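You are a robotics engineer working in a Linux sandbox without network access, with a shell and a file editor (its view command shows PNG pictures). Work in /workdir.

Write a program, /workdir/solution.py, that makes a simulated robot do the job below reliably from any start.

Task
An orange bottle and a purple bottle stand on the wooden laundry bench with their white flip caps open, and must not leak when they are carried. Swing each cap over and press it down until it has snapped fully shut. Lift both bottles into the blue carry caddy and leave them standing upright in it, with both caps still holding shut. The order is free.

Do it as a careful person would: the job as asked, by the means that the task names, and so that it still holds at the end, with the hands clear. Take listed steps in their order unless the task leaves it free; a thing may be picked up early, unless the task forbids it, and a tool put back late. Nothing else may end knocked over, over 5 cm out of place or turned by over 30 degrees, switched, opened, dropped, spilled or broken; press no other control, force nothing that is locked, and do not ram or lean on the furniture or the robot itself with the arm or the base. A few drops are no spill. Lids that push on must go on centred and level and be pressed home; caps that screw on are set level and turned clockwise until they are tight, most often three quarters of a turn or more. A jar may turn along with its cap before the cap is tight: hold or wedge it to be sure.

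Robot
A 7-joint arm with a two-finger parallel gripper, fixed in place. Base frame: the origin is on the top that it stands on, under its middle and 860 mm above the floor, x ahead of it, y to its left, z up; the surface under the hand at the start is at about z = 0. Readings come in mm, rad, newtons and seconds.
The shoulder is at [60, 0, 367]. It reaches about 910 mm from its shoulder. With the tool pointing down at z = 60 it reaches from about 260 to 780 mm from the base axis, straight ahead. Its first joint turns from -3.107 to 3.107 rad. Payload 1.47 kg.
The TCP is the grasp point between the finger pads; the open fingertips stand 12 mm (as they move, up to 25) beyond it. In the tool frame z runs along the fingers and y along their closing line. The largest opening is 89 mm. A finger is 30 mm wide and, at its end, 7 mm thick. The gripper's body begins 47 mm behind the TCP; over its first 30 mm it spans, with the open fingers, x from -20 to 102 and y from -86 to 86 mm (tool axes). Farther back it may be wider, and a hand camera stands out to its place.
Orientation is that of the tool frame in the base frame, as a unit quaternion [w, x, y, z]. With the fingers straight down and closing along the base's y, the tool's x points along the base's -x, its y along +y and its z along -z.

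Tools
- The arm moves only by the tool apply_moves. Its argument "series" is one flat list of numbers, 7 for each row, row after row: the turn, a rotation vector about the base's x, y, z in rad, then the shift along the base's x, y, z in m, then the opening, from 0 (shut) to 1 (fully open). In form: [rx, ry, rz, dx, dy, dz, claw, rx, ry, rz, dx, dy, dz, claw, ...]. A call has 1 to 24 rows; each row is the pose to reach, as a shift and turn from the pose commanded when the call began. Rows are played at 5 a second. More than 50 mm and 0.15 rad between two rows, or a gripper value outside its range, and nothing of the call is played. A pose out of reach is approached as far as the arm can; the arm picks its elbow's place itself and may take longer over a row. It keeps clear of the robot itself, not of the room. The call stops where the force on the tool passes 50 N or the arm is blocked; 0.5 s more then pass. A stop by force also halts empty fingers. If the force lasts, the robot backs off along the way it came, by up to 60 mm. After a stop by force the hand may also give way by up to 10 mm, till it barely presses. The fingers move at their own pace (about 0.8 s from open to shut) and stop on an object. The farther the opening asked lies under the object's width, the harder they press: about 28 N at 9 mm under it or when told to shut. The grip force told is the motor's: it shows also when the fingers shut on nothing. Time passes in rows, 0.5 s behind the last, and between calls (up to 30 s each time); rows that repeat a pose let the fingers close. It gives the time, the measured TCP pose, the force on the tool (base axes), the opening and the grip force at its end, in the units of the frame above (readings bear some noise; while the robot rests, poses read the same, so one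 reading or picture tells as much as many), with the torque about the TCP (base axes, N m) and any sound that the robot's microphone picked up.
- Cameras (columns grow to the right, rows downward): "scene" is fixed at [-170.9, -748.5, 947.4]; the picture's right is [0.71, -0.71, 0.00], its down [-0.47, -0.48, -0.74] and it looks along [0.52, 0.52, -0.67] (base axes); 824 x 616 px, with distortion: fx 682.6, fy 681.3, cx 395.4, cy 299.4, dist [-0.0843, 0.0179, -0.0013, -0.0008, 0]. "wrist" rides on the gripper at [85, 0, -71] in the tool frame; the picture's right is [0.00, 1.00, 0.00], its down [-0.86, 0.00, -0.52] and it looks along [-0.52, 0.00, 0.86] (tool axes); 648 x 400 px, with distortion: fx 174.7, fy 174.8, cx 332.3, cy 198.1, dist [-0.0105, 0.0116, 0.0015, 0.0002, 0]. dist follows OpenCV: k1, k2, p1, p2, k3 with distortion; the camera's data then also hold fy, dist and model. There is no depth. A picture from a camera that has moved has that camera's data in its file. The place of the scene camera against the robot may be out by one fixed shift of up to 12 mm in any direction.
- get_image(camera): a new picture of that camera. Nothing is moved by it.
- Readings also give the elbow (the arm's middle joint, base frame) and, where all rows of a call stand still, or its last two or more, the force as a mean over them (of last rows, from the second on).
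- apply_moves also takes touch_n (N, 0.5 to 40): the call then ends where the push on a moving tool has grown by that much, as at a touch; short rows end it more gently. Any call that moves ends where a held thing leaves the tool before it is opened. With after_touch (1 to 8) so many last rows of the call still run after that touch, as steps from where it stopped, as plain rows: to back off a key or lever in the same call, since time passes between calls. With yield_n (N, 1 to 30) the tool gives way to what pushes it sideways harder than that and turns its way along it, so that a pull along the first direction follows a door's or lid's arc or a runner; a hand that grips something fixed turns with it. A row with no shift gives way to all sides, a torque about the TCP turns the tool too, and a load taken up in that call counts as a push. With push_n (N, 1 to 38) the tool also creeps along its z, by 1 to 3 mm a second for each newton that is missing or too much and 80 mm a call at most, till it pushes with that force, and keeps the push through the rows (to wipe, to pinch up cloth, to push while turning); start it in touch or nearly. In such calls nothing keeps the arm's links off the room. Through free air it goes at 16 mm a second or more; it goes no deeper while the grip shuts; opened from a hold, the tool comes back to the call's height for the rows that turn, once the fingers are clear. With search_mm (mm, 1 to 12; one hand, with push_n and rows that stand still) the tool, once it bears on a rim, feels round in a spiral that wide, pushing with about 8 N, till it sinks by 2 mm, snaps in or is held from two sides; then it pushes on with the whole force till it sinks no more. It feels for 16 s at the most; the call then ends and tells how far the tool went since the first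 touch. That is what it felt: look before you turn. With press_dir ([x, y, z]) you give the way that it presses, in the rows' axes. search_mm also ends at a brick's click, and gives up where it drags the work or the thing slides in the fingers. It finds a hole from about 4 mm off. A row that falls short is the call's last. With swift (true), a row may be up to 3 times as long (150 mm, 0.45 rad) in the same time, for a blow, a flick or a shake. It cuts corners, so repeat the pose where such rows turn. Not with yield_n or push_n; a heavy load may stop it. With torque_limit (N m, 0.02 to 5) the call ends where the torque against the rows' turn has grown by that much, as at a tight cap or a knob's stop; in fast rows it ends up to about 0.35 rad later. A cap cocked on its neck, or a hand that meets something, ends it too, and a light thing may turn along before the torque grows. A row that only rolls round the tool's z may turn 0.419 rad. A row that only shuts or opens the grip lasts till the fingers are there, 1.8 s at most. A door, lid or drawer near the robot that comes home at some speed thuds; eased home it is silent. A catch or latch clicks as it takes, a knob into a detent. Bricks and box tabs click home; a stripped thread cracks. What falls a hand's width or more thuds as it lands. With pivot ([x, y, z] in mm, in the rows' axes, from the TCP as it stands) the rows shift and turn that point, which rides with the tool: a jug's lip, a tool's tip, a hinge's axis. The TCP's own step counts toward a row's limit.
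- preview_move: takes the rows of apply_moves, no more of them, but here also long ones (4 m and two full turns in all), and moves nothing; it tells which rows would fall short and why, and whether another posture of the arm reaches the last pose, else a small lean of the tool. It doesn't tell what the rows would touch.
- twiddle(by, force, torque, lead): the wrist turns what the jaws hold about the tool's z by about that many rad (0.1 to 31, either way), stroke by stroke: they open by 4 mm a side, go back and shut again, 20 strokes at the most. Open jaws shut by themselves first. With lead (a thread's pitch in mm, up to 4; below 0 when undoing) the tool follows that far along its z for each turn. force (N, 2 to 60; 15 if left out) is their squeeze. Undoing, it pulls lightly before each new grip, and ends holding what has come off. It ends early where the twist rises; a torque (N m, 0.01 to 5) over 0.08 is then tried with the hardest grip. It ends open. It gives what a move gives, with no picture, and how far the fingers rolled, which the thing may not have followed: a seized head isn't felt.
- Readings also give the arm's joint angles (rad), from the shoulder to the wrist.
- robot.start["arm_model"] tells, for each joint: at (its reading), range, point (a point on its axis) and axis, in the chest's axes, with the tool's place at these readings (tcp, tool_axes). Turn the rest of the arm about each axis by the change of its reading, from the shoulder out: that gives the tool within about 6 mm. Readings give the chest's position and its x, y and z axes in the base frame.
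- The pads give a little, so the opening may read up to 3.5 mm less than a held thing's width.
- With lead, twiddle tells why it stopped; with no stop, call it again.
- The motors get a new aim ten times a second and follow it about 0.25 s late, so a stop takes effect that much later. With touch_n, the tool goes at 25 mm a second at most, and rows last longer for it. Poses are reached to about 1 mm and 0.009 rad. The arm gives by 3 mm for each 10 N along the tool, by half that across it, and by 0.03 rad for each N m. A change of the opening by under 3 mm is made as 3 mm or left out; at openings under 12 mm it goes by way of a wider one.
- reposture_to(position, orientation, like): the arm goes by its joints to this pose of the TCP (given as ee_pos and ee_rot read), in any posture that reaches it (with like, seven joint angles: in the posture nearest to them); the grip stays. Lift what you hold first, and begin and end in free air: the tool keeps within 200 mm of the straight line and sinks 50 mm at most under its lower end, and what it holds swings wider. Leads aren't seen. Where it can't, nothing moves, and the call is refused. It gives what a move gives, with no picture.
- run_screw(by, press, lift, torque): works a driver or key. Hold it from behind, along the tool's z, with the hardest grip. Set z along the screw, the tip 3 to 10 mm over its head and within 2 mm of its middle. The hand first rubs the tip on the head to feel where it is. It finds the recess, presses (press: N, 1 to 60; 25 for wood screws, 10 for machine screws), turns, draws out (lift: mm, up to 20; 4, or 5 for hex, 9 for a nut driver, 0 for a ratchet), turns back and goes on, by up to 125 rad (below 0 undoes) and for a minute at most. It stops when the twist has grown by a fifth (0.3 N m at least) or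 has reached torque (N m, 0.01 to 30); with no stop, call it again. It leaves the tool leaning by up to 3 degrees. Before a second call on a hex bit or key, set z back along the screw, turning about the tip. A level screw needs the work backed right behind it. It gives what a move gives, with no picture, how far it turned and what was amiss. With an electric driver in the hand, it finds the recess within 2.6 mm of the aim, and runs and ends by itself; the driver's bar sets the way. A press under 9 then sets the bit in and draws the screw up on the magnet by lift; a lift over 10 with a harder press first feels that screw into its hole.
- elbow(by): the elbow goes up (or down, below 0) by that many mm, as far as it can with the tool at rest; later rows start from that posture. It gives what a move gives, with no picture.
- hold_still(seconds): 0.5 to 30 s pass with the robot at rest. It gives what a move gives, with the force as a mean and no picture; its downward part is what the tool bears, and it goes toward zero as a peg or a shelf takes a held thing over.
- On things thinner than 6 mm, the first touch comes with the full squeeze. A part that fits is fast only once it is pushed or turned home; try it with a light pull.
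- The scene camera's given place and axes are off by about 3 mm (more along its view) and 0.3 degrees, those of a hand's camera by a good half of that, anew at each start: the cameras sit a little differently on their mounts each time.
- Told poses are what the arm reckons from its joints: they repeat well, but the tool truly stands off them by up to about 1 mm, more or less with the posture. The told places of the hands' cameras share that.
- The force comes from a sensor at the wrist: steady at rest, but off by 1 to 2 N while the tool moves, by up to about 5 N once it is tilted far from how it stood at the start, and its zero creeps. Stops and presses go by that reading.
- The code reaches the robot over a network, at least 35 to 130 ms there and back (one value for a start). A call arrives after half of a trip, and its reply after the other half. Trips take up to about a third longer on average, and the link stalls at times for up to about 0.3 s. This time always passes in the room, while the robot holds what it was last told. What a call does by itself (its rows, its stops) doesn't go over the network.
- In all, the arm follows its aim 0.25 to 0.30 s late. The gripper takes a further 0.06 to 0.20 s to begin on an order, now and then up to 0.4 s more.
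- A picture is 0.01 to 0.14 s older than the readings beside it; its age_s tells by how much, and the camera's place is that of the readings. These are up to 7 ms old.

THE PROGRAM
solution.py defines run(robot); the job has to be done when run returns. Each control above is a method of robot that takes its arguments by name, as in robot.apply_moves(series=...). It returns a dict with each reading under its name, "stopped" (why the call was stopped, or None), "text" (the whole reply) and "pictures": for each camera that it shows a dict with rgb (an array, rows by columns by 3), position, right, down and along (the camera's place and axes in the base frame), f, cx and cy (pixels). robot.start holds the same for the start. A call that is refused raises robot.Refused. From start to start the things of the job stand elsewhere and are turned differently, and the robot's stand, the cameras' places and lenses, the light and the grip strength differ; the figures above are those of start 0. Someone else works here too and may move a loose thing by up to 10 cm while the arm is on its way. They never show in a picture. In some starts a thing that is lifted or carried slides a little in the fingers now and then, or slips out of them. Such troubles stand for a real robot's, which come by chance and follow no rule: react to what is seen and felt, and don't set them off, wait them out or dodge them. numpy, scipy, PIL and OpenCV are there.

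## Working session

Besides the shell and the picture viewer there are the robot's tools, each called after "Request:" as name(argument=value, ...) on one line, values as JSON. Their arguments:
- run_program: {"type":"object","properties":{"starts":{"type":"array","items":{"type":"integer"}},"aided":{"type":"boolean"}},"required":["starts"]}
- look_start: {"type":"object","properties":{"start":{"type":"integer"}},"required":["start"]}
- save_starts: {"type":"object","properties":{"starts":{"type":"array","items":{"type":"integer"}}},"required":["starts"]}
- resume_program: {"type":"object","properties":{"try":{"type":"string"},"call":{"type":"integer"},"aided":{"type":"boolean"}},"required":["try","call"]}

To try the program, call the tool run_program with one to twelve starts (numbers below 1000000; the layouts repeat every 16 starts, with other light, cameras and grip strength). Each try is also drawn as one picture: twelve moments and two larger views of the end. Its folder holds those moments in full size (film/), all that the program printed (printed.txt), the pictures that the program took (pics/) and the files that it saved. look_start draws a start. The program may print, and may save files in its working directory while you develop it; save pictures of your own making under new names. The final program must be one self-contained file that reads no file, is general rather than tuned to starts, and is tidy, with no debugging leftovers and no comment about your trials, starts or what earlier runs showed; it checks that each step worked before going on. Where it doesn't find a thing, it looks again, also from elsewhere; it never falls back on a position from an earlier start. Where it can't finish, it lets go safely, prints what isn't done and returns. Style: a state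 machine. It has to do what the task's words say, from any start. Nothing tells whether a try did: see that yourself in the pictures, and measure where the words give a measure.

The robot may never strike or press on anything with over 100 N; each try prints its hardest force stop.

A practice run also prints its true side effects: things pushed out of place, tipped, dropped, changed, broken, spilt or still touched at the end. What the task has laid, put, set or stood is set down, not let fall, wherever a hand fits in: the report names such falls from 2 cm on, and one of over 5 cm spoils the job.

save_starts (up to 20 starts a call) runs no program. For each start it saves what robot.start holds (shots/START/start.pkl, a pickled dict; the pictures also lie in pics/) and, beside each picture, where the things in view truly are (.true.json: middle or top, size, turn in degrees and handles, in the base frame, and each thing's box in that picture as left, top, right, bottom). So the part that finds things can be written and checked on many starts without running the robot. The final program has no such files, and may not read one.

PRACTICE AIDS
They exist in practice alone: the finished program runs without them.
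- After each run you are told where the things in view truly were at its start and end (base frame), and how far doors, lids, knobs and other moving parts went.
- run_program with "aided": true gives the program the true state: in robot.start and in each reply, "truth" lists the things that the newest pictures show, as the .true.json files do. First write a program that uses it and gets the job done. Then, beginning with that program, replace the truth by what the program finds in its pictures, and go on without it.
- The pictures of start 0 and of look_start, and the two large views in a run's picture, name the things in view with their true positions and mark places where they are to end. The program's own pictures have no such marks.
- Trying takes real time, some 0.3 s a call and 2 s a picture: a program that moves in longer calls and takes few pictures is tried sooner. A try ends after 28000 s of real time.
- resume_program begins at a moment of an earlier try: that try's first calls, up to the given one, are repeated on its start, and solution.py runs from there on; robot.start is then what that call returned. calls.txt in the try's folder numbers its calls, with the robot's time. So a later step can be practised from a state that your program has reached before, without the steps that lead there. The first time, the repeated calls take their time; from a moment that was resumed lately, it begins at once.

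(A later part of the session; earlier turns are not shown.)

```bash
cd /workdir; cat dev/p3_arm.py dev/p4_plan.py
```

```text
# ---------------------------------------------------------------- the arm

FULL_OPENING, SHUT_TIP = 89.0, 24.3
SHOULDER = np.array([60.0, 0.0, 367.0])
HAND_CAMERA = np.array([[85.0, 0.0, -71.0]])
ARM_LENGTH, WRIST_BACK, WRIST_OFFSET = 648.0, 247.0, 76.0


def hand_axes(poses):
    """Tool axes, as matrix columns, of one pose or an array of poses."""
    heading, lean = poses[..., 3], poses[..., 4]
    ch, sh, cl, sl = np.cos(heading), np.sin(heading), np.cos(lean), np.sin(lean)
    return np.stack([np.stack([ch * cl, sh, ch * sl], -1), np.stack([sh * cl, -ch, sh * sl], -1),
                     np.stack([sl, 0 * sl, -cl], -1)], -2)


def carried(poses, points):
    """Where points that are given in the tool frame lie at each of the poses."""
    return points @ np.swapaxes(hand_axes(poses), -1, -2) + poses[..., None, :3]


def shifted(poses, shift):
    return poses + np.r_[shift, 0, 0]


def drawn_back(poses, distance):
    """The poses moved back along their own fingers."""
    return poses - np.c_[hand_axes(poses)[..., 2] * distance, np.zeros((len(poses), 2))]


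def hand_points(opening):
    """Points over the outside of the gripper, its linkage and its camera, in the tool frame."""
    def box(xs, ys, zs):
        return np.array(list(itertools.product(xs, ys, zs)), float)

    half = opening / 2
    tip = np.sqrt(55 ** 2 - (half - 9) ** 2) - 30
    edge = np.array([[half + 14, tip - 10], [half + 18, tip - 44], [58 + 0.3 * opening, -40 - 0.3 * opening]])
    edge = np.vstack([np.linspace(edge[0], edge[1], 3, endpoint=False), np.linspace(edge[1], edge[2], 4)])
    finger = np.vstack([box((-15, 0, 15), (half + 7,), tip - np.array([0, 14, 28, 44]))]
                       + [box((-9, 9), (y,), (z,)) for y, z in edge])
    across = np.linspace(-51, 51, 8)
    housing = [box((-depth, depth), across, (z,)) for depth, z in ((24, -47), (28, -70), (31, -95), (36, -130))]
    return np.vstack([finger, finger * [1, -1, 1], *housing, box((0,), (-51, 51), (-47, -70, -95)),
                      oval(42, 42, -165, count=10), oval(42, 42, -210, count=10),
                      box((-56, -44), (-18, 0, 18), (-83, -118)), box((60,), (0,), (-104,)),
                      box((74,), (-13, 13), (-79,)), box((95,), (-13, 0, 13), (-66,)),
                      box((107,), (-13, 13), (-87,))])


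def from_shoulder(poses):
    """Radius and bearing of the TCP round the first joint, and the heading against that bearing."""
    x, y = poses[..., 0] - SHOULDER[0], poses[..., 1] - SHOULDER[1]
    angle = np.arctan2(y, x)
    return np.hypot(x, y), angle, wrap(poses[..., 3] - angle)


def spare_reach(poses):
    """How much farther the arm could stretch, and how far its wrist is from the first joint's axis."""
    axis = hand_axes(poses)[..., 2]
    back = poses[..., :3] - WRIST_BACK * axis - SHOULDER
    along = (back * axis).sum(-1)
    aside = np.sqrt((back ** 2).sum(-1) - along ** 2)
    return ARM_LENGTH - np.hypot(along, aside - WRIST_OFFSET), np.hypot(back[..., 0], back[..., 1])


def strain(poses):
    """Cost of a pose for the arm: stretched out, folded onto itself or with the wrist wound up."""
    spare, near = spare_reach(poses)
    winding = abs(from_shoulder(poses)[2])
    cost = (np.maximum(45 - spare, 0) / 20) ** 2 + (np.maximum(250 - near, 0) / 40) ** 2 + (winding / 1.8) ** 4
    return np.where((spare > 3) & (winding < rad(160)), cost, np.inf)


def in_steps(corners, step):
    """Evenly spaced poses along the lines through the corners, without the first."""
    corners = np.array(corners, float)
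    corners[:, 3] = np.unwrap(corners[:, 3])
    change = np.diff(corners, axis=0)
    steps = np.maximum(np.linalg.norm(change[:, :3], axis=1) / step, np.linalg.norm(change[:, 3:], axis=1) / 0.135)
    marks = np.r_[0, np.cumsum(steps + 1e-6)]
    wanted = np.linspace(0, marks[-1], int(np.ceil(marks[-1])) + 1)[1:]
    return np.stack([np.interp(wanted, marks, column) for column in corners.T], axis=1)


def swing(corners):
    """Poses that go round the first joint from corner to corner while the hand turns as the wrist allows."""
    polar = np.array([[*from_shoulder(pose), pose[2], pose[4]] for pose in corners])
    legs = [np.linspace(a, b, 2 + int(np.linalg.norm((b - a) * [1, a[0], 100, 0, 100]) / 16), endpoint=False)
            for a, b in zip(polar, polar[1:])]
    radius, angle, heading, z, lean = np.vstack([*legs, polar[-1]]).T
    return np.c_[SHOULDER[0] + radius * np.cos(angle), SHOULDER[1] + radius * np.sin(angle), z,
                 angle + heading, lean]


class Arm:
    """Plays paths of hand poses and keeps the newest readings."""

    def __init__(self, robot):
        self.robot = robot
        self.readings = robot.start
        self.claw = min(robot.start["opening"] / FULL_OPENING, 1.0)
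        self.heard = ""

    def note(self, reply):
        self.readings = reply
        self.heard += "".join(line for line in reply["text"].splitlines() if line.startswith("heard"))
        return reply

    @property
    def pos(self):
        return np.array(self.readings["ee_pos"], float)

    @property
    def rot(self):
        return Rotation.from_quat(np.roll(self.readings["ee_rot"], -1)).as_matrix()

    @property
    def pose(self):
        rot = self.rot
        return np.r_[self.pos, np.arctan2(rot[0, 1], -rot[1, 1]), np.arctan2(rot[2, 0], -rot[2, 2])]

    @property
    def opening(self):
        return self.readings["opening"]

    @property
    def drift(self):
        """How far the upper arm or the forearm has wound round toward an end stop that may cut the reach."""
        first, third, fifth = self.readings["joint angles"][:5:2]
        return max(abs(first - from_shoulder(self.pose)[1]), abs(third), abs(fifth))

    def rows(self, path):
        turns = Rotation.from_matrix(hand_axes(path) @ self.rot.T).as_rotvec()
        return np.c_[turns, (path[:, :3] - self.pos) / 1000]

    def series(self, rows):
        return np.c_[rows, np.full(len(rows), self.claw)][:24].ravel().tolist()

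    def reaches(self, corners):
        path = in_steps([self.pose, *corners], 20)
        sparse = path[np.unique(np.linspace(0, len(path) - 1, 24).round().astype(int))]
        try:
            return "fall short" not in self.robot.preview_move(series=self.series(self.rows(sparse)))["text"]
        except self.robot.Refused:
            return False

    def follow(self, corners, step, **guard):
        """Go through these poses by at most this many mm a row; True if the last one was reached."""
        path = in_steps([self.pose, *corners], step)
        for part in np.array_split(path, -(-len(path) // 22)):
            rows = self.rows(part)
            lead = int(max(np.linalg.norm(rows[0, :3]) / 0.145, np.linalg.norm(rows[0, 3:]) / 0.049))
            rows = np.vstack([np.outer(np.arange(1, lead + 1) / (lead + 1), rows[0]), rows])    # if off the path
            reply = self.note(self.robot.apply_moves(series=self.series(rows), **guard))
            if reply["stopped"] or np.linalg.norm(self.pos - part[-1, :3]) > 6:
                return False
        return True

    def move(self, pose, step=40, **guard):
        return self.follow([pose], step, **guard)

    def rise(self, height, step=30):
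        return self.move(shifted(self.pose, UP * height), step)

    def rise_to(self, z):
        for _ in range(2):          # a loss from the fingers ends the first move that follows it
            if self.pos[2] < z - 5:
                self.rise(z - self.pos[2])

    def set_opening(self, opening):
        self.claw = min(opening / FULL_OPENING, 1.0)
        self.note(self.robot.apply_moves(series=self.series(np.zeros((3, 6)))))

    def unwind(self, pose):
        """Go by the joints to the posture with the elbow up and the wrist in mid range."""
        quat = np.roll(Rotation.from_matrix(hand_axes(pose)).as_quat(), 1)
        like = [float(from_shoulder(pose)[1]), 0, 0, 1.5, 0, 1.5, 0]
        self.note(self.robot.reposture_to(position=pose[:3].tolist(), orientation=quat.tolist(), like=like))

    def picture(self, camera):
        return self.robot.get_image(camera=camera)["pictures"][camera]


# ---------------------------------------------------------------- planning

GRIP_BELOW_HINGE, FALLEN_APPROACH, RETREAT = 24.0, 90.0, 75.0
FACE_OPENING, COLLAR_OPENING, GRIP_OPENING, RELEASE_OPENING = 72.0, 54.0, 24.0, 52.0
SKIM_HEIGHT, CARRY_HEIGHT, TRAVEL_HEIGHT = 26.0, Caddy.RIM + 32, Caddy.HANDLE + 15
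CARRY_STEP = 35.0
OVER_THE_RIM = UP * (CARRY_HEIGHT - Caddy.FLOOR)
LEANS = rad([0, 10, 20, 30, 40, -10, -20])


def clearance(poses, points, obstacles):
    """Least distance, for each pose, between tool-frame points and the obstacles."""
    placed = carried(poses, points).astype(np.float32)
    return np.min([thing.distance(placed).min(-1) for thing in obstacles], axis=0)


def tightness(gap, wanted=16.0, least=2.0):
    return np.where(gap > least, (np.maximum(wanted - gap, 0) / 5) ** 2, np.inf)


class Clutter:
    """Small things of unknown kind, taken to stand wherever the views do not show bare bench."""
    CELL, HALF_SPAN, HEIGHT = 10.0, 700.0, 66.0

    def __init__(self, views, bottle, caddy):
        self.corner = bottle.middle[:2] - self.HALF_SPAN
        steps = np.arange(0, 2 * self.HALF_SPAN, self.CELL) + self.CELL / 2
        cells = np.dstack(np.meshgrid(*(self.corner[:, None] + steps), 5.0, indexing="ij"))
        bare = (np.max([view.bare(cells) for view in views], axis=0) > 0.4) | (bottle.distance(cells) < 25)
        bare = (bare | caddy.contains(cells, 45)).astype(np.uint8)
        self.doubt = 1.0 - cv2.erode(bare, np.ones((3, 3), np.uint8))
        bare = cv2.morphologyEx(bare, cv2.MORPH_CLOSE, np.ones((3, 3), np.uint8))
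        self.free = cv2.distanceTransform(bare, cv2.DIST_L2, 3) * self.CELL

    def cell(self, points):
        index = np.clip((points[..., :2] - self.corner) // self.CELL, 0, len(self.doubt) - 1).astype(int)
        return index[..., 0], index[..., 1]

    def distance(self, points):
        return points[..., 2] - self.HEIGHT * self.doubt[self.cell(points)]

    def risk(self, poses, points):
        """Cost, for each pose, of the tool-frame points that hang low over doubtful places."""
        placed = carried(poses, points)
        return 20 * (self.doubt[self.cell(placed)] * ramp(placed[..., 2], 140, 20)).mean(-1)

    def crowding(self, points):
        """0 where a bottle could fall over without harm, up to 1 close to other things or the bench's edge."""
        return ramp(self.free[self.cell(points)], 160, 40)


def ranked(poses, cost):
    order = np.argsort(cost)
    order = order[np.isfinite(cost[order])]
    return poses[order], cost[order]


def varied(poses, cost, count=16):
    """The ranking of the cheapest poses that differ clearly from all that were taken before them."""
    poses, cost = ranked(poses, cost)
    left, taken = np.arange(len(poses)), []
    while len(left) and len(taken) < count:
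        taken.append(left[0])
        change = poses[left] - poses[left[0]]
        left = left[np.linalg.norm(np.c_[change[:, :3], 80 * wrap(change[:, 3:])], axis=1) > 12 + 3 * len(taken)]
    return poses[taken], cost[taken]


def held_points(points, bottle, pose):
    """Points of a bottle's own frame in the tool frame of a hand that grips it at this pose."""
    return (points @ bottle.rot.T + bottle.pos - pose[:3]) @ hand_axes(pose)


def lookouts(direction):
    """Poses high over the bench from which the hand camera sees all of the work area in turn."""
    return np.array([[*(SHOULDER + bearing(direction + rad(turn)) * radius)[:2], 340, direction + rad(turn), rad(lean)]
                     for radius, turn, lean in ((380, 0, 0), (450, 20, 30), (450, -20, 30), (600, -12, 40),
                                                (600, 12, 40), (250, 0, 15))])


def caddy_viewing_poses(caddy):
    heading = from_shoulder(np.r_[caddy.pos, 0, 0])[1]
    poses = np.array([[*(caddy.pos - bearing(heading) * back)[:2], 320, heading, lean]
                      for back in (100, 160, 220, 280) for lean in rad([20, 30, 40])])
    back = np.linalg.norm(poses[:, :2] - caddy.pos[:2], axis=1)
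    return ranked(poses, strain(poses) + back / 60 + abs(poses[:, 4] - rad(30)))[0]


def viewing_poses(bottle, obstacles):
    """Poses from which the hand camera has a clear view down on a bottle from close by."""
    poses = []
    for turn, lean, height in itertools.product(rad(np.arange(-120, 121, 30)), rad([0, 20, 35]), (240, 280)):
        heading = from_shoulder(np.r_[bottle.middle, 0, 0])[1] + turn
        poses.append([*(bottle.middle - bearing(heading) * 110 * np.tan(lean))[:2], height, heading, lean])
    poses = np.array(poses)
    cost = strain(poses) + tightness(clearance(poses, hand_points(FULL_OPENING), obstacles), 35, 12)
    for along in (0,) if bottle.upright else (-80, 0, 80):
        sight = np.linspace(bottle.middle + bottle.rot[:, 2] * along, carried(poses, HAND_CAMERA)[:, 0], 30)[3:]
        cost += 3 * ramp(np.min([thing.distance(sight).min(0) for thing in obstacles], axis=0), 25, 0)
    cost += poses[:, 4] + poses[:, 2] / 100 + abs(from_shoulder(poses)[2]) / 4
    return varied(poses, cost)[0]


def fingertips_at(point, heading, lean):
    """The pose that puts the lowest edge of the shut fingertips at a point."""
    edge = hand_axes(np.r_[0, 0, 0, heading, lean]) @ [-15.0 * (lean > 0), 0, SHUT_TIP]
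    return np.r_[point - edge, heading, lean]


def sweep_path(bottle, heading, lean):
    """The shut fingertips come down behind the flap and fold it over, ending just above the cap."""
    behind = min(-48.0, 38 * np.cos(bottle.flap) - 50)
    low = 27 * np.sin(max(bottle.flap, np.pi / 2))
    stations = [(behind, 65), (behind, low), (-16, 27), (-6, 25), (1, 19), (5, 14)]
    if bottle.flap < rad(25):
        stations = [(0, 65), (0, 30), (0, 22), (0, 14)]
    tips = bottle.pos + np.array([UP * (bottle.height + above) - bottle.rot[:, 1] * ahead for ahead, above in stations])
    return np.array([fingertips_at(tip, heading, lean) for tip in tips])


def sweep_paths(bottle, obstacles):
    paths = np.array([sweep_path(bottle, bottle.yaw + turn, lean)
                      for turn in rad(np.arange(0, 360, 15)) for lean in rad([0, 15, 30])])
    gap = clearance(paths, hand_points(0), obstacles).min(1)
    askew = abs(np.sin(paths[:, 0, 3] - bottle.yaw))
    return ranked(paths, strain(paths).max(1) + tightness(gap, 25) + 4 * paths[:, 0, 4] + askew)[0][:24]


def righted(bottle, grip):
    """The height and lean at which a hand with this grip holds the bottle upright on the bench."""
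    axis = bottle.rot[:, 2]
    return (grip[:3] - bottle.pos) @ axis, grip[4] + np.arctan2(axis @ bearing(grip[3]), axis[2])


def placements(bottle, grip, caddy, obstacles):
    """Poses that stand a bottle, gripped like this, on the caddy's floor, and their costs, best first."""
    height, lean = righted(bottle, grip)
    spots = np.array([[x, y * side, Caddy.FLOOR + height] for x in np.arange(-120, 121, 12)
                      for y in (50, 57, 64, 71) for side in (-1, 1)]) @ caddy.rot.T + caddy.pos
    headings = yaw_of(caddy.rot) + rad(np.arange(0, 360, 15))
    poses = np.array([[*spot, heading, lean] for spot in spots for heading in headings])
    cost = np.maximum(strain(poses), strain(shifted(poses, UP * CARRY_HEIGHT)))
    for points in (held_points(bottle.outline, bottle, grip), hand_points(RELEASE_OPENING)):
        poses, cost = ranked(poses, cost)
        cost = cost + 2 * tightness(clearance(poses, points, obstacles))
    radius, _, winding = from_shoulder(poses)
    return ranked(poses, cost + radius / 150 + abs(winding - from_shoulder(grip)[2]) / 2)


def face_grasps(bottle):
    """Grips across a standing bottle's flat faces."""
    point = bottle.top - UP * GRIP_BELOW_HINGE
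    return [[*point, bottle.yaw + half, lean] for half in (0, np.pi) for lean in LEANS if bottle.upright]


def collar_grasps(bottle):
    """Grips round the cap's collar with the fingertips just above the shoulders; they suit a leaning bottle too."""
    poses = []
    for heading, lean in itertools.product(rad(np.arange(0, 360, 15)), LEANS):
        _, across, along = hand_axes(np.r_[0, 0, 0, heading, lean]).T
        askew = np.arccos(np.clip(-along @ bottle.rot[:, 2], -1, 1))
        if abs(across @ bottle.rot[:, 2]) < 0.2 and askew < rad(45):
            aim = bottle.top + bottle.rot[:, 2] * (8 * np.cos(askew) + 15 * np.sin(askew) - 17)
            poses.append([*(aim - 16 * along), heading, lean])
    return poses


def grasps(bottle, caddy, obstacles):
    """Grips that also suit setting the bottle down in the caddy, best first, and the opening to come in with."""
    grips, costs = [], []
    for poses, opening, extra in ((face_grasps(bottle), FACE_OPENING, 0), (collar_grasps(bottle), COLLAR_OPENING, 15)):
        poses = np.reshape(poses, (-1, 5))
        cost = np.maximum(strain(poses), strain(shifted(poses, UP * CARRY_HEIGHT))) + 2 * abs(poses[:, 4])
        closing = np.vstack([hand_points(width) for width in np.linspace(opening, 2 * HALF_DEPTH, 3)])
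        cost += tightness(clearance(poses, closing, obstacles))
        cost += 15 * abs(hand_axes(poses)[..., 1] @ bottle.rot[:, 2])
        for pose, so_far in itertools.islice(zip(*ranked(poses, cost)), 8):
            grips.append([*pose, opening])
            costs.append(so_far + extra + placements(bottle, pose, caddy, obstacles)[1].min(initial=np.inf))
    grips = ranked(np.reshape(grips, (-1, 6)), np.array(costs))[0]
    return grips[:, :5], grips[:, 5]


def fallen_grasp(bottle, lean):
    """A grip across a fallen bottle's shoulders, with the hand tilted toward its cap."""
    axis = bottle.rot[:, 2]
    point = bottle.pos + axis * (bottle.height - 46)
    return np.r_[point[:2], max(point[2], 26), np.arctan2(axis[1], axis[0]) + np.pi * (lean > 0), lean]


def standing_spots(bottle, grip, direction, obstacles, clutter):
    """Poses that stand a fallen bottle, gripped like this, on bare bench, and their costs, best first."""
    height, lean = righted(bottle, grip)
    spots = np.array([[radius, aside, height] for radius in range(250, 620, 40)
                      for aside in (-80, -40, 0, 40, 80)]) @ about_z(direction).T + SHOULDER * [1, 1, 0]
    poses = np.array([[*spot, direction + turn, lean] for spot in spots for turn in rad(np.arange(0, 360, 20))])
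    poses, cost = ranked(poses, np.maximum(strain(poses), strain(shifted(poses, UP * 120))))
    surround = held_points(np.vstack([oval(r, r, 0) for r in (15, 30, 50)]), bottle, grip)
    cost += tightness(clearance(poses, held_points(bottle.outline, bottle, grip), obstacles), 70, 30)
    cost += tightness(clearance(poses, hand_points(FULL_OPENING), obstacles), 30, 10)
    cost += clutter.risk(poses, surround) + 4 * clutter.risk(poses, hand_points(FULL_OPENING))
    return ranked(poses, cost + np.linalg.norm(poses[:, :2] - grip[:2], axis=1) / 300)


def fallen_grasps(bottle, direction, obstacles, clutter):
    poses = np.array([fallen_grasp(bottle, lean) for lean in rad([-38, -28, -18, 18, 28, 38])])
    cost = np.maximum(strain(poses), strain(shifted(poses, UP * 120)))
    approach = np.array([drawn_back(poses, back) for back in np.linspace(0, FALLEN_APPROACH, 5)])
    cost += tightness(clearance(approach, hand_points(FULL_OPENING), obstacles).min(0))
    cost += 2 * clutter.risk(poses, hand_points(FULL_OPENING)) - 3 * abs(poses[:, 4])
    cost += 25 * (abs(poses[:, 4:] - bottle.blocked_leans) < rad(12)).sum(1)
    cost += [standing_spots(bottle, pose, direction, obstacles, clutter)[1].min(initial=np.inf) for pose in poses]
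    return ranked(poses, cost)


def strokes(points, shifts, obstacles, clutter):
    """Paths on which the shut fingertips come down on one of the points and go on by the shifts, best first."""
    starts = np.array([fingertips_at(point, heading, lean) for point in points
                       for heading in rad(np.arange(0, 360, 15)) for lean in rad([0, 15, 30])])
    paths = np.stack([shifted(starts, shift) for shift in (UP * 110, 0 * UP, *shifts)], axis=1)
    cost = strain(paths).max(1) + tightness(clearance(paths, hand_points(0), obstacles).min(1), least=-1)
    cost += clutter.risk(paths, hand_points(0)).max(1) + 3 * starts[:, 4]
    return ranked(paths, cost + np.linalg.norm(starts[:, :2] - points[0][:2], axis=1) / 25)[0][:12]


def righting_strokes(bottle, obstacles, clutter):
    """Strokes that swing a leaning bottle by its cap back over its base, from where it settles upright."""
    axis = bottle.rot[:, 2]
    hinge = np.cross(axis, UP) / np.hypot(*axis[:2])
    uphill = np.cross(hinge, axis)
    crest = bottle.top + axis * FLAP_THICKNESS + uphill * CAP_RADIUS
    points = [crest - np.cross(hinge, UP) * back - 3 * UP for back in (10, 3, 17)]
    lever = points[0] - bottle.pos + uphill * HALF_DEPTH
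    turns = np.linspace(0, np.arccos(axis[2]) - rad(6), 4)[1:]
    return strokes(points, Rotation.from_rotvec(np.outer(turns, hinge)).apply(lever) - lever, obstacles, clutter)


def dragging_strokes(bottle, direction, obstacles, clutter):
    """Strokes that slide a lying bottle to where there is room to take it."""
    goal = SHOULDER * [1, 1, 0] + bearing(direction) * 380
    shifts = np.array([bearing(way) * length for way in rad(np.arange(0, 360, 20)) for length in (70, 120)])
    outline = np.vstack([bottle.outline, bottle.collar]) @ bottle.rot.T + bottle.pos
    slid = outline + np.linspace(0, 1, 6)[:, None, None, None] * shifts[:, None]
    gaps = np.min([thing.distance(slid).min(-1) for thing in obstacles], axis=0)
    along = bottle.rot[:, 2] * [1, 1, 0]
    footprint = np.array([bottle.middle * [1, 1, 0] + along * a + np.cross(UP, along) * b
                          for a in range(-90, 91, 15) for b in range(-75, 76, 15)])
    swept = footprint + np.array([0.6, 1.0])[:, None, None, None] * shifts[:, None]
    cost = (np.maximum(110 - gaps[-1], 0) / 15 + 60 * clutter.doubt[clutter.cell(swept)].mean((0, 2))
            + np.maximum(np.minimum(gaps[0], 15) - gaps.min(0), 0)
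            + np.linalg.norm(bottle.middle + shifts - goal, axis=1) / 60)
    points = [bottle.middle * [1, 1, 2] + bottle.rot[:, 2] * offset for offset in (-10, -35, 15)]
    return strokes(points, np.outer((0.5, 1), shifts[np.argmin(cost)]), obstacles, clutter)


def route(corners, points, obstacles, least_height):
    """Poses from above the first corner to above the last that keep the points clear and no higher than need be."""
    across = swing(corners)
    run = np.r_[0, np.cumsum(np.linalg.norm(np.diff(across[:, :2], axis=0), axis=1))]
    at_start, at_end = np.maximum(clearance(across[[0, -1]], points, obstacles) - 4, 8)
    margin = np.minimum(np.minimum(at_start + run / 8, at_end + (run[-1] - run) / 8), 24)
    lowest = across[:, 2] + least_height - carried(across, points)[..., 2].min(1)
    levels = lowest + np.arange(0, 290, 12)[:, None]
    trials = np.repeat(across[None], len(levels), axis=0)
    trials[..., 2] = levels
    gaps = np.minimum.accumulate(np.minimum(clearance(trials, points, obstacles), margin)[::-1])[::-1]
    z = np.maximum(levels[np.argmax(gaps, axis=0), np.arange(len(across))], across[:, 2])
    z = np.minimum(np.maximum.accumulate(z), np.maximum.accumulate(z[::-1])[::-1])
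    across[:, 2] = (z - 6 * np.maximum(abs(run - run[:, None]) - 12, 0)).max(1)
    return across


def effort(path):
    """Low routes are better, unless they are a long way round."""
    return path[:, 2].max() + np.linalg.norm(np.diff(path[:, :2], axis=0), axis=1).sum() / 8


def routes(start, end, points, obstacles, least_height, stops=()):
    """The routes within the arm's reach: straight, drawn in to turn the hand, or by way of one of the stops."""
    near_start, near_end = (shifted(pose, -bearing(from_shoulder(pose)[1]) * back)
                            for pose, back in ((start, 80), (end, 120)))
    for by_way_of in ([], [near_end], [near_start, near_end], *([stop] for stop in stops)):
        path = route([start, *by_way_of, end], points, obstacles, least_height)
        spare, near = spare_reach(path[1:])
        if spare.min() > 0 and (not by_way_of or near.min() > min(near[0], 250) - 5):
            yield path


def lifting_places(spot, load, obstacles, clutter):
    """Poses low over open bench beside the caddy, from which the load has a short way up and in to a spot."""
    shifts = np.array([[*bearing(way) * length, 0, 0] for way in rad(np.arange(0, 360, 12))
                       for length in range(110, 230, 15)])
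    poses = shifted(spot + shifts, UP * SKIM_HEIGHT)
    crossing = np.array([shifted(spot + shifts * share, OVER_THE_RIM) for share in (0.2, 0.4)])
    cost = strain(poses) + tightness(clearance(poses, load, [*obstacles, clutter]), 30, 20)
    cost += tightness(clearance(crossing, load, obstacles).min(0), 22, -np.inf)
    return varied(poses, cost + 5 * clutter.crowding(poses) + np.linalg.norm(shifts, axis=1) / 20, 3)[0]


def carry_plans(bottle, grip, start, load, caddy, obstacles, clutter):
    """Placements in the caddy with routes to above them, the short and low ones over open bench first."""
    plans = []
    for spot, cost in zip(*varied(*placements(bottle, grip, caddy, obstacles), 14)):
        end, stops = shifted(spot, OVER_THE_RIM), lifting_places(spot, load, obstacles, clutter)
        for path in routes(start, end, load, [*obstacles, clutter], SKIM_HEIGHT, stops):
            rows = in_steps([start, *path, end], CARRY_STEP)[:, :3]
            over_a_wall = ramp(caddy.distance(rows * [1, 1, 0] + UP * Caddy.RIM), 50, 20)
            crowding = np.maximum(clutter.crowding(rows) * ~caddy.contains(rows), over_a_wall)
            height = (rows[:, 2] - grip[2] + 20) / 170
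            plans.append((cost + (np.maximum(height, height ** 3) * (0.7 + 1.5 * crowding)).sum(), spot, path))
    return [(spot, path) for _, spot, path in sorted(plans, key=lambda plan: plan[0])]
```

```bash
cd /workdir; cat dev/p2_vision.py; cat dev/devlog.py dev/devdrop.py dev/lg.sh dev/ed.py
```

```text
# ---------------------------------------------------------------- seeing

ON_EDGE, ON_BODY, ON_CAP, ON_LABEL = (tuple(row) for row in np.eye(4))
EDGE_WEIGHT = 5.0
ON_FACE, ON_SIDE = np.pi / 2, 0.0       # rolls of a bottle that has tipped over


def ramp(value, low, high):
    return np.clip((value - low) / (high - low), 0, 1)


def closed(image, width):
    """The image with its dark gaps of less than this many pixels filled."""
    width = int(width) // 2 * 2 + 1
    return cv2.morphologyEx(image, cv2.MORPH_CLOSE, np.ones((width, width), np.uint8))


class View:
    """An undistorted picture with, for each colour, how much every pixel looks like it (0 to 1)."""

    def __init__(self, picture, on_hand):
        self.on_hand = on_hand
        self.origin = np.asarray(picture["position"], float)
        self.axes = np.array([picture["right"], picture["down"], picture["along"]], float)
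        self.focal = np.array([picture["f"], picture.get("fy", picture["f"])])
        self.centre = np.array([picture["cx"], picture["cy"]])
        matrix = np.r_[np.c_[np.diag(self.focal), self.centre], [[0, 0, 1]]]
        rgb = cv2.undistort(np.ascontiguousarray(picture["rgb"]), matrix,
                            np.asarray(picture.get("dist", np.zeros(5)), float))
        rgb = cv2.GaussianBlur(rgb.astype(np.float32), (0, 0), 0.7)
        if on_hand:
            rgb[int(self.centre[1] + 0.72 * self.focal[1]):] = 0     # the gripper's white housing
        r, g, b = np.moveaxis(rgb, 2, 0)
        bright, spread = rgb.max(2), np.ptp(rgb, axis=2)
        red, blue = np.log((r + 8) / (g + 8)), np.log((b + 8) / (g + 8))
        warm = np.log((r + 40) ** 2 / ((g + 40) * (b + 40)))
        wood = warm[(warm > 0.45) & (warm < 1.4) & (blue < -0.25) & (bright > 90)]
        warm -= max(np.median(wood) - 0.7, 0) * 0.7 if wood.size > 2000 else 0
        slope = np.hypot(*(cv2.Sobel(np.log(rgb + 30), cv2.CV_32F, *d) / 8 for d in ((1, 0), (0, 1)))).max(2)
        self.edges = slope / (slope + 0.08)
        self.lit = ramp(bright, 14, 30)
        bench = ramp(warm, 1.7, 1.4) * ramp(-blue, 0.16, 0.25) * ramp(red, 0.03, 0.09) * ramp(bright, 35, 60)
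        self.bench = cv2.erode(cv2.blur(bench, (3, 3)), np.ones((9, 9), np.uint8))
        depth = spread / (bright + 1)
        usual_depth, usual_bright = (np.median(np.r_[layer[bench > 0.5], 0]) + 0.01 for layer in (depth, bright))
        beige = ramp(depth / usual_depth, 0.85, 0.7) * ramp(bright / usual_bright, 1.0, 0.85) * ramp(-blue, 0, 0.08)
        white = ramp(spread, 65, 40) * ramp(depth, 0.38, 0.26)
        self.colours = {
            "orange": ramp(warm, 1.1, 1.4) * ramp(-blue, 0.15, 0.4),
            "purple": ramp(red, 0.18, 0.36) * ramp(blue, 0.2, 0.4),
            "blue": ramp(red, 0.2, 0.05) * ramp(blue, 0.2, 0.4),
            "white": np.maximum(white, beige) * ramp(bright, 60, 110),      # in shade it takes on the bench's tint
        }

    def project(self, points):
        local = (points - self.origin) @ self.axes.T
        return local[..., :2] / np.maximum(local[..., 2:], 8) * self.focal + self.centre

    def at_height(self, pixel, z):
        ray = np.r_[(pixel - self.centre) / self.focal, 1] @ self.axes
        return self.origin + ray * (z - self.origin[2]) / min(ray[2], -1e-3)

    def scale(self, point):
        """Pixels to the millimetre at a point."""
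        return self.focal[0] / max((point - self.origin) @ self.axes[2], 40)

    def bare(self, points):
        """How surely the bench shows through each point, so that nothing can be there."""
        last = np.array(self.lit.shape[::-1]) - 1
        pixels = self.project(points)
        columns, rows = np.moveaxis(np.clip(pixels, 0, last).astype(int), -1, 0)
        return self.bench[rows, columns] * ((pixels >= 0) & (pixels <= last)).all(-1)

    def blobs(self, colour, z, least_area, most_area):
        """Where at height z the patches of a colour lie whose area (square mm) is in range."""
        mask = closed((self.colours[colour] * self.lit > 0.5).astype(np.uint8), 5)
        _, _, stats, centroids = cv2.connectedComponentsWithStats(mask)
        found = []
        for index in 1 + np.argsort(-stats[1:, cv2.CC_STAT_AREA])[:12]:
            point = self.at_height(centroids[index], z)
            area = stats[index, cv2.CC_STAT_AREA] / self.scale(point) ** 2
            if least_area < area < most_area and point[0] > -150 and np.hypot(*point[:2]) < 1250:
                found.append(point)
        return found[:5]


class Window:
    """The part of a view round one place, in which drawn silhouettes are scored."""

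    def __init__(self, view, middle, radius, size, layers):
        self.view = view
        reach = np.array(list(itertools.product((-1, 1), repeat=3))) * radius
        corners = np.clip(view.project(middle + reach), 0, view.lit.shape[::-1])
        self.corner, extent = corners.min(0), np.ptp(corners, axis=0) + 2
        self.zoom = size / np.sqrt(extent.prod())
        warp = np.c_[np.eye(2), -self.corner] * self.zoom
        layers = np.dstack([(view.edges - 0.3) * np.float32(EDGE_WEIGHT * self.zoom), *layers])
        self.evidence = cv2.warpAffine(layers, warp, tuple((extent * self.zoom).astype(int) + 1))
        self.canvas = np.zeros_like(self.evidence)

    def score(self, parts):
        """Evidence, in pixels of the view, under convex parts that are painted far to near."""
        self.canvas[:] = 0
        for points, paint in parts:
            pixels = np.clip((self.view.project(points) - self.corner) * self.zoom, -2e4, 2e4)
            hull = cv2.convexHull((pixels * 16).astype(np.int32))
            cv2.fillConvexPoly(self.canvas, hull, paint, shift=4)
            if paint is not ON_LABEL:
                cv2.polylines(self.canvas, [hull], True, ON_EDGE, shift=4)
        return float(np.vdot(self.canvas, self.evidence)) / self.zoom ** 2

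    def area(self):
        return float(self.canvas.sum()) / self.zoom ** 2

    def overflow(self):
        """Share of the band round the last silhouette that has the thing's colour too."""
        inside = (self.canvas.sum(2) > 0).astype(np.uint8)
        width = int(np.sqrt(inside.sum()) / 4) * 2 + 3
        band = cv2.dilate(inside, np.ones((width, width), np.uint8)) > inside
        return float((self.evidence[band, 1] > 0.3).mean()) if band.any() else 1.0


def climb(score, start, steps, halvings):
    """Compass search for a maximum; a step of zero holds that value fixed."""
    best, values, steps = score(start), np.array(start, float), np.array(steps, float)
    for _ in range(halvings + 1):
        for _ in range(12):
            before = best
            for index, sign in itertools.product(np.flatnonzero(steps), (1, -1)):
                trial = values.copy()
                trial[index] += sign * steps[index]
                value = score(trial)
                if value > best:
                    best, values = value, trial
            if best == before:
                break
        steps /= 2
    return best, values


@dataclass
class Sighting:
    pos: np.ndarray
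    rot: np.ndarray
    match: float        # evidence for each pixel of the silhouette
    total: float = 0.0
    flap: float = 0.0

    def middle(self, bottle):
        return self.pos + self.rot[:, 2] * bottle.height / 2

    @property
    def weight(self):
        """How well this explains a view, against other fits; most bottles are found standing."""
        return self.total * (max(self.match, 0) + 0.5) * (1.2 if self.rot[2, 2] > 0.99 else 1)

    def offset(self, thing, points):
        """The farthest that these points of a known thing's own frame have moved over the bench."""
        return np.linalg.norm((points @ (self.rot - thing.rot).T + self.pos - thing.pos)[:, :2], axis=1).max()


class BottleFit:
    """Fits a bottle's outline, given as [x, y of its middle, floor, yaw, tip, roll, flap], to views."""

    def __init__(self, bottle, views, near=None):
        self.bottle = bottle
        middle, radius = (bottle.middle, 90) if near is None else (near, 130)
        self.windows = [Window(view, middle, np.array([radius, radius, 100]), 230, self.evidence(view, middle))
                        for view in views]

    def evidence(self, view, middle):
        """How well each pixel suits the body, the cap and the label."""
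        colour, white, blue = (view.colours[name] for name in (self.bottle.colour, "white", "blue"))
        scale = view.scale(middle + UP * 40)
        backdrop = ramp(cv2.blur(white, (int(100 * scale),) * 2), 0.35, 0.6)        # floor, wall or robot
        foreign = np.maximum(blue, view.colours["orange"] - colour)
        glossy = closed(colour, 24 * scale) * (1 - foreign)                         # highlights filled in
        shaded = closed(blue * view.lit, 130 * scale) * (1 - np.max(list(view.colours.values()), axis=0))
        body = np.max([colour - 0.7 * (1 - colour) * (1 - 0.6 * np.maximum(white, blue)),
                       1.2 * glossy - 0.7, 1.2 * shaded - 0.7], axis=0)
        cap = (1.3 - backdrop) * white - 0.3 - 0.7 * np.maximum(colour, blue)
        label = 1.4 * closed(np.maximum(colour, white * (0.8 - 0.55 * backdrop)), 7) - 0.4
        return [layer * view.lit for layer in (body, cap, np.maximum(body, label))]

    def frame(self, values):
        x, y, floor, yaw, tip, roll, _ = values
        c, s, half = np.cos(tip), np.sin(tip), self.bottle.height / 2
        rot = about_z(yaw) @ np.array([[c, 0, s], [0, 1, 0], [-s, 0, c]]) @ about_z(roll)
        return np.array([x - half * rot[0, 2], y - half * rot[1, 2], floor - (self.bottle.body @ rot[2]).min()]), rot

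    def score(self, values):
        tip, roll, flap = values[4:]
        at_rest = tip == 0 or rad(15 if roll == ON_FACE else 25) < tip < rad(100)
        if not (at_rest and 0 <= flap <= rad(150)):
            return -np.inf
        bottle, (pos, rot) = self.bottle, self.frame(values)
        cap = [(bottle.collar, ON_CAP), (bottle.lid(flap), ON_CAP)]
        total = 0.0
        for window in self.windows:
            _, aside, above = (window.view.origin - pos) @ rot
            body = [(bottle.body, ON_BODY)]
            if abs(aside) > HALF_DEPTH:
                body.append((bottle.label * [1, np.sign(aside), 1], ON_LABEL))
            parts = body + cap if above > bottle.height - COLLAR_HEIGHT else cap[::-1] + body
            total += window.score([(points @ rot.T + pos, paint) for points, paint in parts])
        return total

    def best(self, seeds, steps):
        rough = [climb(self.score, seed, np.array(steps) * [1, 1, 0, 0, 0, 0, 0], 1) for seed in seeds]
        rough.sort(key=lambda fit: -fit[0])
        score, values = max((climb(self.score, seed, np.array(steps) / 2, 3) for _, seed in rough[:4]),
                            key=lambda fit: fit[0])
        self.score(values)
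        match = score / (sum(w.area() for w in self.windows) + 1) - 2 * min(w.overflow() for w in self.windows)
        return Sighting(*self.frame(values), match, score, values[6])

    def standing(self, point, floor):
        free = not self.bottle.snapped
        seeds = [np.array([*point[:2], floor, yaw, 0, 0, flap])
                 for flap in ((0, rad(70)) if free else (0,)) for yaw in np.arange(8) * np.pi / 4]
        return self.best(seeds, [8, 8, 0, 0.4, 0, 0, 0.4 * free])

    def tipped(self, point, floor, tips):
        seeds = [np.array([*point[:2], floor, yaw, tip, roll, 0])
                 for tip in tips for roll in (ON_FACE, ON_SIDE) for yaw in np.arange(12) * np.pi / 6]
        return self.best(seeds, [12, 12, 0, 0.3, 0.2 * (len(tips) > 1), 0, 0])

    def as_known(self):
        """The best fit close to where the bottle is thought to be."""
        bottle = self.bottle
        if bottle.upright:
            seed = np.array([*bottle.pos, bottle.yaw, 0, 0, bottle.flap])
            return self.best([seed], [6, 6, 0, 0.3, 0, 0, 0.2 * (not bottle.snapped)])
        depth = len(self.windows) - 1
        yaw, tip, _ = Rotation.from_matrix(bottle.rot).as_euler("ZYZ")
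        seeds = [np.array([*bottle.middle[:2], 0, yaw, tip, roll, 0]) for roll in (ON_FACE, ON_SIDE)]
        return self.best(seeds, [8, 8, 6 * depth, 0.2, 0.15 * depth, 0, 0])

    def flap_stands_open(self):
        """Whether a raised flap, hinged on either side, explains the views clearly better than a shut one."""
        def score(turn, flap):
            return self.score(np.array([*self.bottle.pos, self.bottle.yaw + turn, 0, 0, flap]))

        shut = score(0, 0)
        return max(score(turn, rad(flap)) for turn in (0, np.pi) for flap in (40, 70, 100)) > 1.05 * shut


def fit_caddy(view, seeds):
    """The best sighting of the caddy that is reached from seeds [x, y, yaw]."""
    colours = view.colours
    in_front = np.maximum(colours["orange"], colours["purple"])
    if not view.on_hand:
        in_front = np.maximum(in_front, colours["white"])       # the arm
    evidence = (colours["blue"] - 1 + np.maximum(colours["blue"], in_front)) * view.lit
    window = Window(view, np.r_[seeds[0][:2], 100], np.array([320, 320, 110]), 380, [evidence])

    def score(values):
        rot, pos = about_z(values[2]), np.r_[values[:2], 0]
        return window.score([(points @ rot.T + pos, ON_BODY) for points in (Caddy.TUB, Caddy.DIVIDER)])

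    _, values = max((climb(score, seed, [24, 24, 0.16], 1) for seed in seeds), key=lambda fit: fit[0])
    _, values = climb(score, values, [6, 6, 0.04], 3)
    return Sighting(np.r_[values[:2], 0], about_z(values[2]), score(values) / (window.area() + 1))


def find_caddy(views):
    sightings = [fit_caddy(view, [np.r_[point[:2], yaw] for yaw in np.arange(4) * np.pi / 4])
                 for view in views for point in view.blobs("blue", 90, 30000, 250000)]
    return max((seen for seen in sightings if seen.match > 0.45), key=lambda seen: seen.match, default=None)


def find_bottle(bottle, view, caddy):
    """The places where the view may show the bottle, standing, leaning or lying, the likeliest first."""
    fits = []
    if bottle.pos is not None and bottle.upright and caddy.contains(bottle.middle):     # in shade only its cap shows
        fits.append(BottleFit(bottle, [view]).standing(bottle.middle, Caddy.FLOOR))
    for point in view.blobs(bottle.colour, 65, 200, 16000):
        fit = BottleFit(bottle, [view], point)
        floor = Caddy.FLOOR * caddy.contains(point)
        fits += [fit.standing(point, floor), fit.tipped(point, floor, rad([28, 50])),
                 fit.tipped(view.at_height(view.project(point), HALF_DEPTH), floor, [np.pi / 2])]
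    sightings = []
    for seen in sorted(fits, key=lambda seen: -seen.weight):
        if all(np.linalg.norm(seen.middle(bottle) - other.middle(bottle)) > 110 for other in sightings):
            sightings.append(seen)
    return sorted(sightings, key=lambda seen: -seen.match)




# ======== development logging
import pickle as _pk, json as _js, time as _tm, traceback as _tb
_LOG=[];_TRUTH={};_CUR={'state':'','job':None}
_NAMES={'orange':'collar gel','purple':'brush rinse'}
def _say(*a):
    j=_CUR['job'];print('%.1f'%j.arm.readings['t'],*a,file=open('log.txt','a'))
def _upd(o):
    for t in o.get('truth') or []: _TRUTH[t['name']]=t
def _picture(self,camera):
    o=self.robot.get_image(camera=camera);_upd(o);pic=o['pictures'][camera];j=_CUR['job']
    _LOG.append(dict(tag=_CUR['state'],who=j.bottle and j.bottle.colour,cam=camera,pic=pic,p=self.pos,R=self.rot,opening=self.opening,truth=_js.loads(_js.dumps(_TRUTH)),
        est={b.colour:(b.pos,b.rot,b.flap,b.snapped) for b in j.bottles},caddy=(j.caddy.pos,j.caddy.rot)))
    return pic
Arm.picture=_picture
_note=Arm.note
def _note2(self,r):
    _note(self,r);h=[l for l in r['text'].splitlines() if l.startswith('heard')]
    if _CUR['state'] in('carry','put_back') and not r['stopped']: _say('     .',self.pos,'open',r['opening'])
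    if r['stopped'] or h: _say('    ',(r['stopped'] or '').splitlines()[-1][:70] if r['stopped'] else '',h,'z %.1f'%self.pos[2],'F',r['contact_force'],'open',r['opening'])
    return r
Arm.note=_note2
_reach=Job.reachable
def _reach2(self,*a):
    r=_reach(self,*a)
    if r[0]!=0: _say('     reach index',r[0],'of',len(a[0]))
    return r
Job.reachable=_reach2
_bestfit=BottleFit.best
def _wrapstate(name):
    f=getattr(Job,name)
    def g(self):
        _CUR['state']=name;n=len(_LOG);t=_tm.process_time()
        try: r=f(self)
        except self.robot.Refused as e: _say(name,'REFUSED',e);raise
        b=self.bottle;o=''
        if name in('measure_caddy','find_caddy','carry') and self.caddy.pos is not None:
            o+=' caddy %s %.1f'%(self.caddy.pos[:2],np.degrees(yaw_of(self.caddy.rot)))
            if 'carry caddy' in _TRUTH: T=_TRUTH['carry caddy'];o+=' err %s %.1f'%(self.caddy.pos[:2]-T['centre'][:2],np.degrees(wrap(2*(yaw_of(self.caddy.rot)-rad(T['yaw'])))/2))
        if b and b.pos is not None:
            o+=' %s %s yaw %.0f flap %.0f %s%s'%(b.colour,b.middle,np.degrees(b.yaw),np.degrees(b.flap),'up' if b.upright else 'TIP%.0f'%np.degrees(np.arccos(b.rot[2,2])),' snapped'*bool(b.snapped))
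            T=_TRUTH.get(_NAMES[b.colour]+' bottle')
            if T and name!='carry': o+=' err %s %.0f'%((b.middle-T['centre'])[:2],np.degrees(wrap(2*(b.yaw-rad(T['yaw'])))/2))
        _say(name.upper(),'pics',list(range(n,len(_LOG))),'lean %.0f'%np.degrees(self.arm.pose[4]),o,'->',r.name,'cpu %.1f'%(_tm.process_time()-t),'J',np.array(self.arm.readings['joint angles']),'E',np.array(self.arm.readings['elbow']).round())
        return r
    setattr(Job,name,g)
for _s in State:
    if _s.name not in('DONE','CHOOSE'): _wrapstate(_s.name.lower())
def run(robot):
    np.set_printoptions(precision=1,suppress=True,linewidth=200)
    j=_CUR['job']=Job(robot);_upd(robot.start)
    try: j.run()
    except Exception: _say(_tb.format_exc());raise
    finally: _pk.dump(_LOG,open('log.pkl','wb'))


# ======== practice harness: let go at a random moment of the carry
_rng=None;_left=[5]
_carry=Job.carry
def _drop(self):
    b,arm,g=self.bottle,self.arm,self.grip_pose
    if _left[0]==0: return _carry(self)
    _left[0]-=1
    plans=carry_plans(b,g,arm.pose,self.hand_and_load(),self.caddy,self.obstacles(),self.clutter())
    if not plans: return _carry(self)
    spot,path=plans[0]
    A=in_steps([arm.pose,*path],35);D=in_steps([A[-1],shifted(spot,UP*FEELING_HEIGHT)],25)
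    P=np.vstack([A,A[-1:],A[-1:],D]);n=int(_rng.integers(int(len(P)*FROM)+2,len(P)))
    first=max(n-8,0)
    if first: arm.follow(P[:first],40)
    part=P[first:n+3];R=np.array(arm.rows(part)).reshape(-1,7);R[n-first:,6]=.62
    arm.note(self.robot.apply_moves(series=R.ravel().tolist()));arm.claw=.62;arm.set_opening(55)
    self.look('scene');self.look();T=_TRUTH.get(_NAMES[b.colour]+' bottle',{})
    _say('=== DROP',b.colour,n,'of',len(P),P[n,:3],'over caddy' if self.caddy.contains(P[n,:3]) else 'bench','->',T.get('centre'),'tilt',T.get('tilt'),'IN' if T and self.caddy.contains(np.array(T['centre'])) else 'OUT')
    b.tries.clear();self.tries.clear()
    return self.lost_it()
Job.carry=_drop
_run=run
def run(robot):
    global _rng
    _rng=np.random.default_rng(int(robot.start['pictures']['scene']['f']*10)+SEED)
    _run(robot)
SEED=0;FROM=0.2
# compact log: from the first match of $2 on
sed -n "/${2:-START}/,\$p" /workdir/runs/$1/log.txt | grep -v "stopped in row.*open 0.0" | sed -e 's/ -> CHOOSE//; s/ cpu .*//; s/stopped in row [0-9]*: the force on the tool changed[^[]*/touch /; s/pics //; s/caddy \[[^]]*\] [-0-9.]* err/cerr/; s/  */ /g; s/snapped/S/; s/\[\] //' | grep -v "^[0-9.]* PRESS_CAP.* S" | cut -c1-140
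def sub(fn,a,b):
    s=open(fn).read();assert s.count(a)==1,(fn,a,s.count(a));open(fn,'w').write(s.replace(a,b))
def between(fn,a,b,new):
    s=open(fn).read();i=s.index(a);j=s.index(b,i) if b else len(s);open(fn,'w').write(s[:i]+new+s[j:])
```

```bash
cd /workdir; grep -h "=== DROP.*over caddy" runs/*/log.txt | sed -e 's/.*DROP //' | cut -c1-130; echo; grep -c "=== DROP" runs/*/log.txt | awk -F: '{s+=$2} END{print s}'; ls runs | sed 's/_start.*//' | uniq -c | tr '\n' ' '
```

```text
orange 19 of 29 [ 544.4 -450.8  342.6] over caddy -> [544.0, -417.0, 70.0] tilt 31 IN
purple 9 of 20 [ 431.6 -519.2  310.5] over caddy -> [500.0, -594.0, 24.0] tilt 90 IN
orange 21 of 22 [751.2 -56.  174.3] over caddy -> [750.0, -55.0, 70.0] tilt 0 IN
purple 9 of 20 [740.6  50.5 344.2] over caddy -> [869.0, 71.0, 24.0] tilt 90 IN
orange 20 of 24 [786.9   8.9 241.2] over caddy -> [762.0, -15.0, 71.0] tilt 27 IN
orange 22 of 23 [ 441.2 -397.7  173.8] over caddy -> [433.0, -367.0, 71.0] tilt 26 IN
purple 8 of 19 [ 364.4 -461.7  320.4] over caddy -> [361.0, -492.0, 58.0] tilt 48 IN
orange 15 of 21 [654.5  65.2 293.9] over caddy -> [657.0, 70.0, 70.0] tilt 0 IN
purple 23 of 24 [654.3 -56.8 164.5] over caddy -> [625.0, -44.0, 65.0] tilt 0 IN
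orange 21 of 26 [ 492.7 -380.6  270. ] over caddy -> [485.0, -350.0, 72.0] tilt 22 IN
purple 20 of 21 [ 404.6 -445.1  163.9] over caddy -> [382.0, -424.0, 65.0] tilt 0 IN
purple 12 of 13 [ 543.1 -452.   171.9] over caddy -> [558.0, -311.0, 20.0] tilt 90 OUT
purple 11 of 19 [ 646.5 -458.1  273.7] over caddy -> [691.0, -489.0, 24.0] tilt 90 IN
orange 23 of 24 [751.8  71.9 172. ] over caddy -> [752.0, 72.0, 70.0] tilt 0 IN
purple 28 of 36 [749.9 -48.3 264.5] over caddy -> [739.0, -47.0, 65.0] tilt 0 IN
orange 17 of 20 [787.    8.8 217. ] over caddy -> [776.0, 12.0, 70.0] tilt 0 IN
orange 19 of 20 [ 440.2 -396.8  171.7] over caddy -> [442.0, -397.0, 70.0] tilt 0 IN
purple 8 of 18 [ 462.3 -394.2  271.3] over caddy -> [650.0, -192.0, 20.0] tilt 90 OUT
purple 17 of 22 [ 520.1 -453.   250.8] over caddy -> [601.0, -521.0, 24.0] tilt 90 IN
orange 14 of 17 [654.4  65.2 216.8] over caddy -> [636.0, 56.0, 70.0] tilt 0 IN
purple 15 of 17 [656.3 -64.3 218.8] over caddy -> [670.0, -67.0, 65.0] tilt 0 IN
orange 25 of 26 [780.6  11.5 171.9] over caddy -> [780.0, 13.0, 70.0] tilt 0 IN

29
      1 002       1 003       4 004       2 005       8 006       2 007       8 008       2 009       6 010       1 011       1 012       1 013       2 014       1 015       6 016       6 017       3 018       8 019       1 020       1 021       1 022       8 023      10 024       6 025       1 026       1 027       1 028       6 029      12 030 
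```

```bash
cd /workdir; for d in runs/0[12][0-9]_* runs/030_*; do if [ -f $d/log.txt ] && ! grep -q "===" $d/log.txt; then n=$(grep -c "left the\|leaves the\|slipped\|thud" $d/log.txt); [ $n -gt 0 ] && echo "$d $(grep "left the\|leaves the\|slipped\|thud" $d/log.txt | sed -e 's/stopped in row//; s/ F .*//; s/  */ /g' | cut -c1-90 | head -3 | tr '\n' '|')"; fi; done | cut -c1-260 | tail -45
```

```text
runs/010_start5 78.0 7: the held thing left the tool; the commanded pose is ['heard: thud'] z 175.1|
runs/015_start5 189.5 7: the held thing left the tool; the commanded pose is [] z 164.2|190.4 1: the held thing left the tool; the commanded pose is [] z 184.8|
runs/018_start19 123.5 4: the held thing left the tool; the commanded pose is ['heard: thud'] z 278.8|
runs/018_start22 67.9 3: the held thing left the tool; the commanded pose is [] z 229.8|99.5 5: the held thing left the tool; the commanded pose is [] z 134.3|
runs/019_start29 147.6 1: the held thing left the tool; the commanded pose is ['heard: thud'] z 205.0|
runs/024_start54 72.5 5: the held thing left the tool; the commanded pose is ['heard: thud'] z 255.1|
runs/024_start55 133.9 4: the held thing left the tool; the commanded pose is [] z 136.0|182.5 5: the held thing left the tool; the commanded pose is [] z 138.0|
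runs/024_start56 104.2 12: the held thing left the tool; the commanded pose is [] z 142.5|
runs/030_start84 73.3 7: the held thing left the tool; the commanded pose is [] z 250.4|
runs/030_start86 73.2 4: the held thing left the tool; the commanded pose is ['heard: thud'] z 180.5|143.7 5: the held thing left the tool; the commanded pose is [] z 124.1|
runs/030_start90 197.4 4: the held thing left the tool; the commanded pose is [] z 249.1|
```

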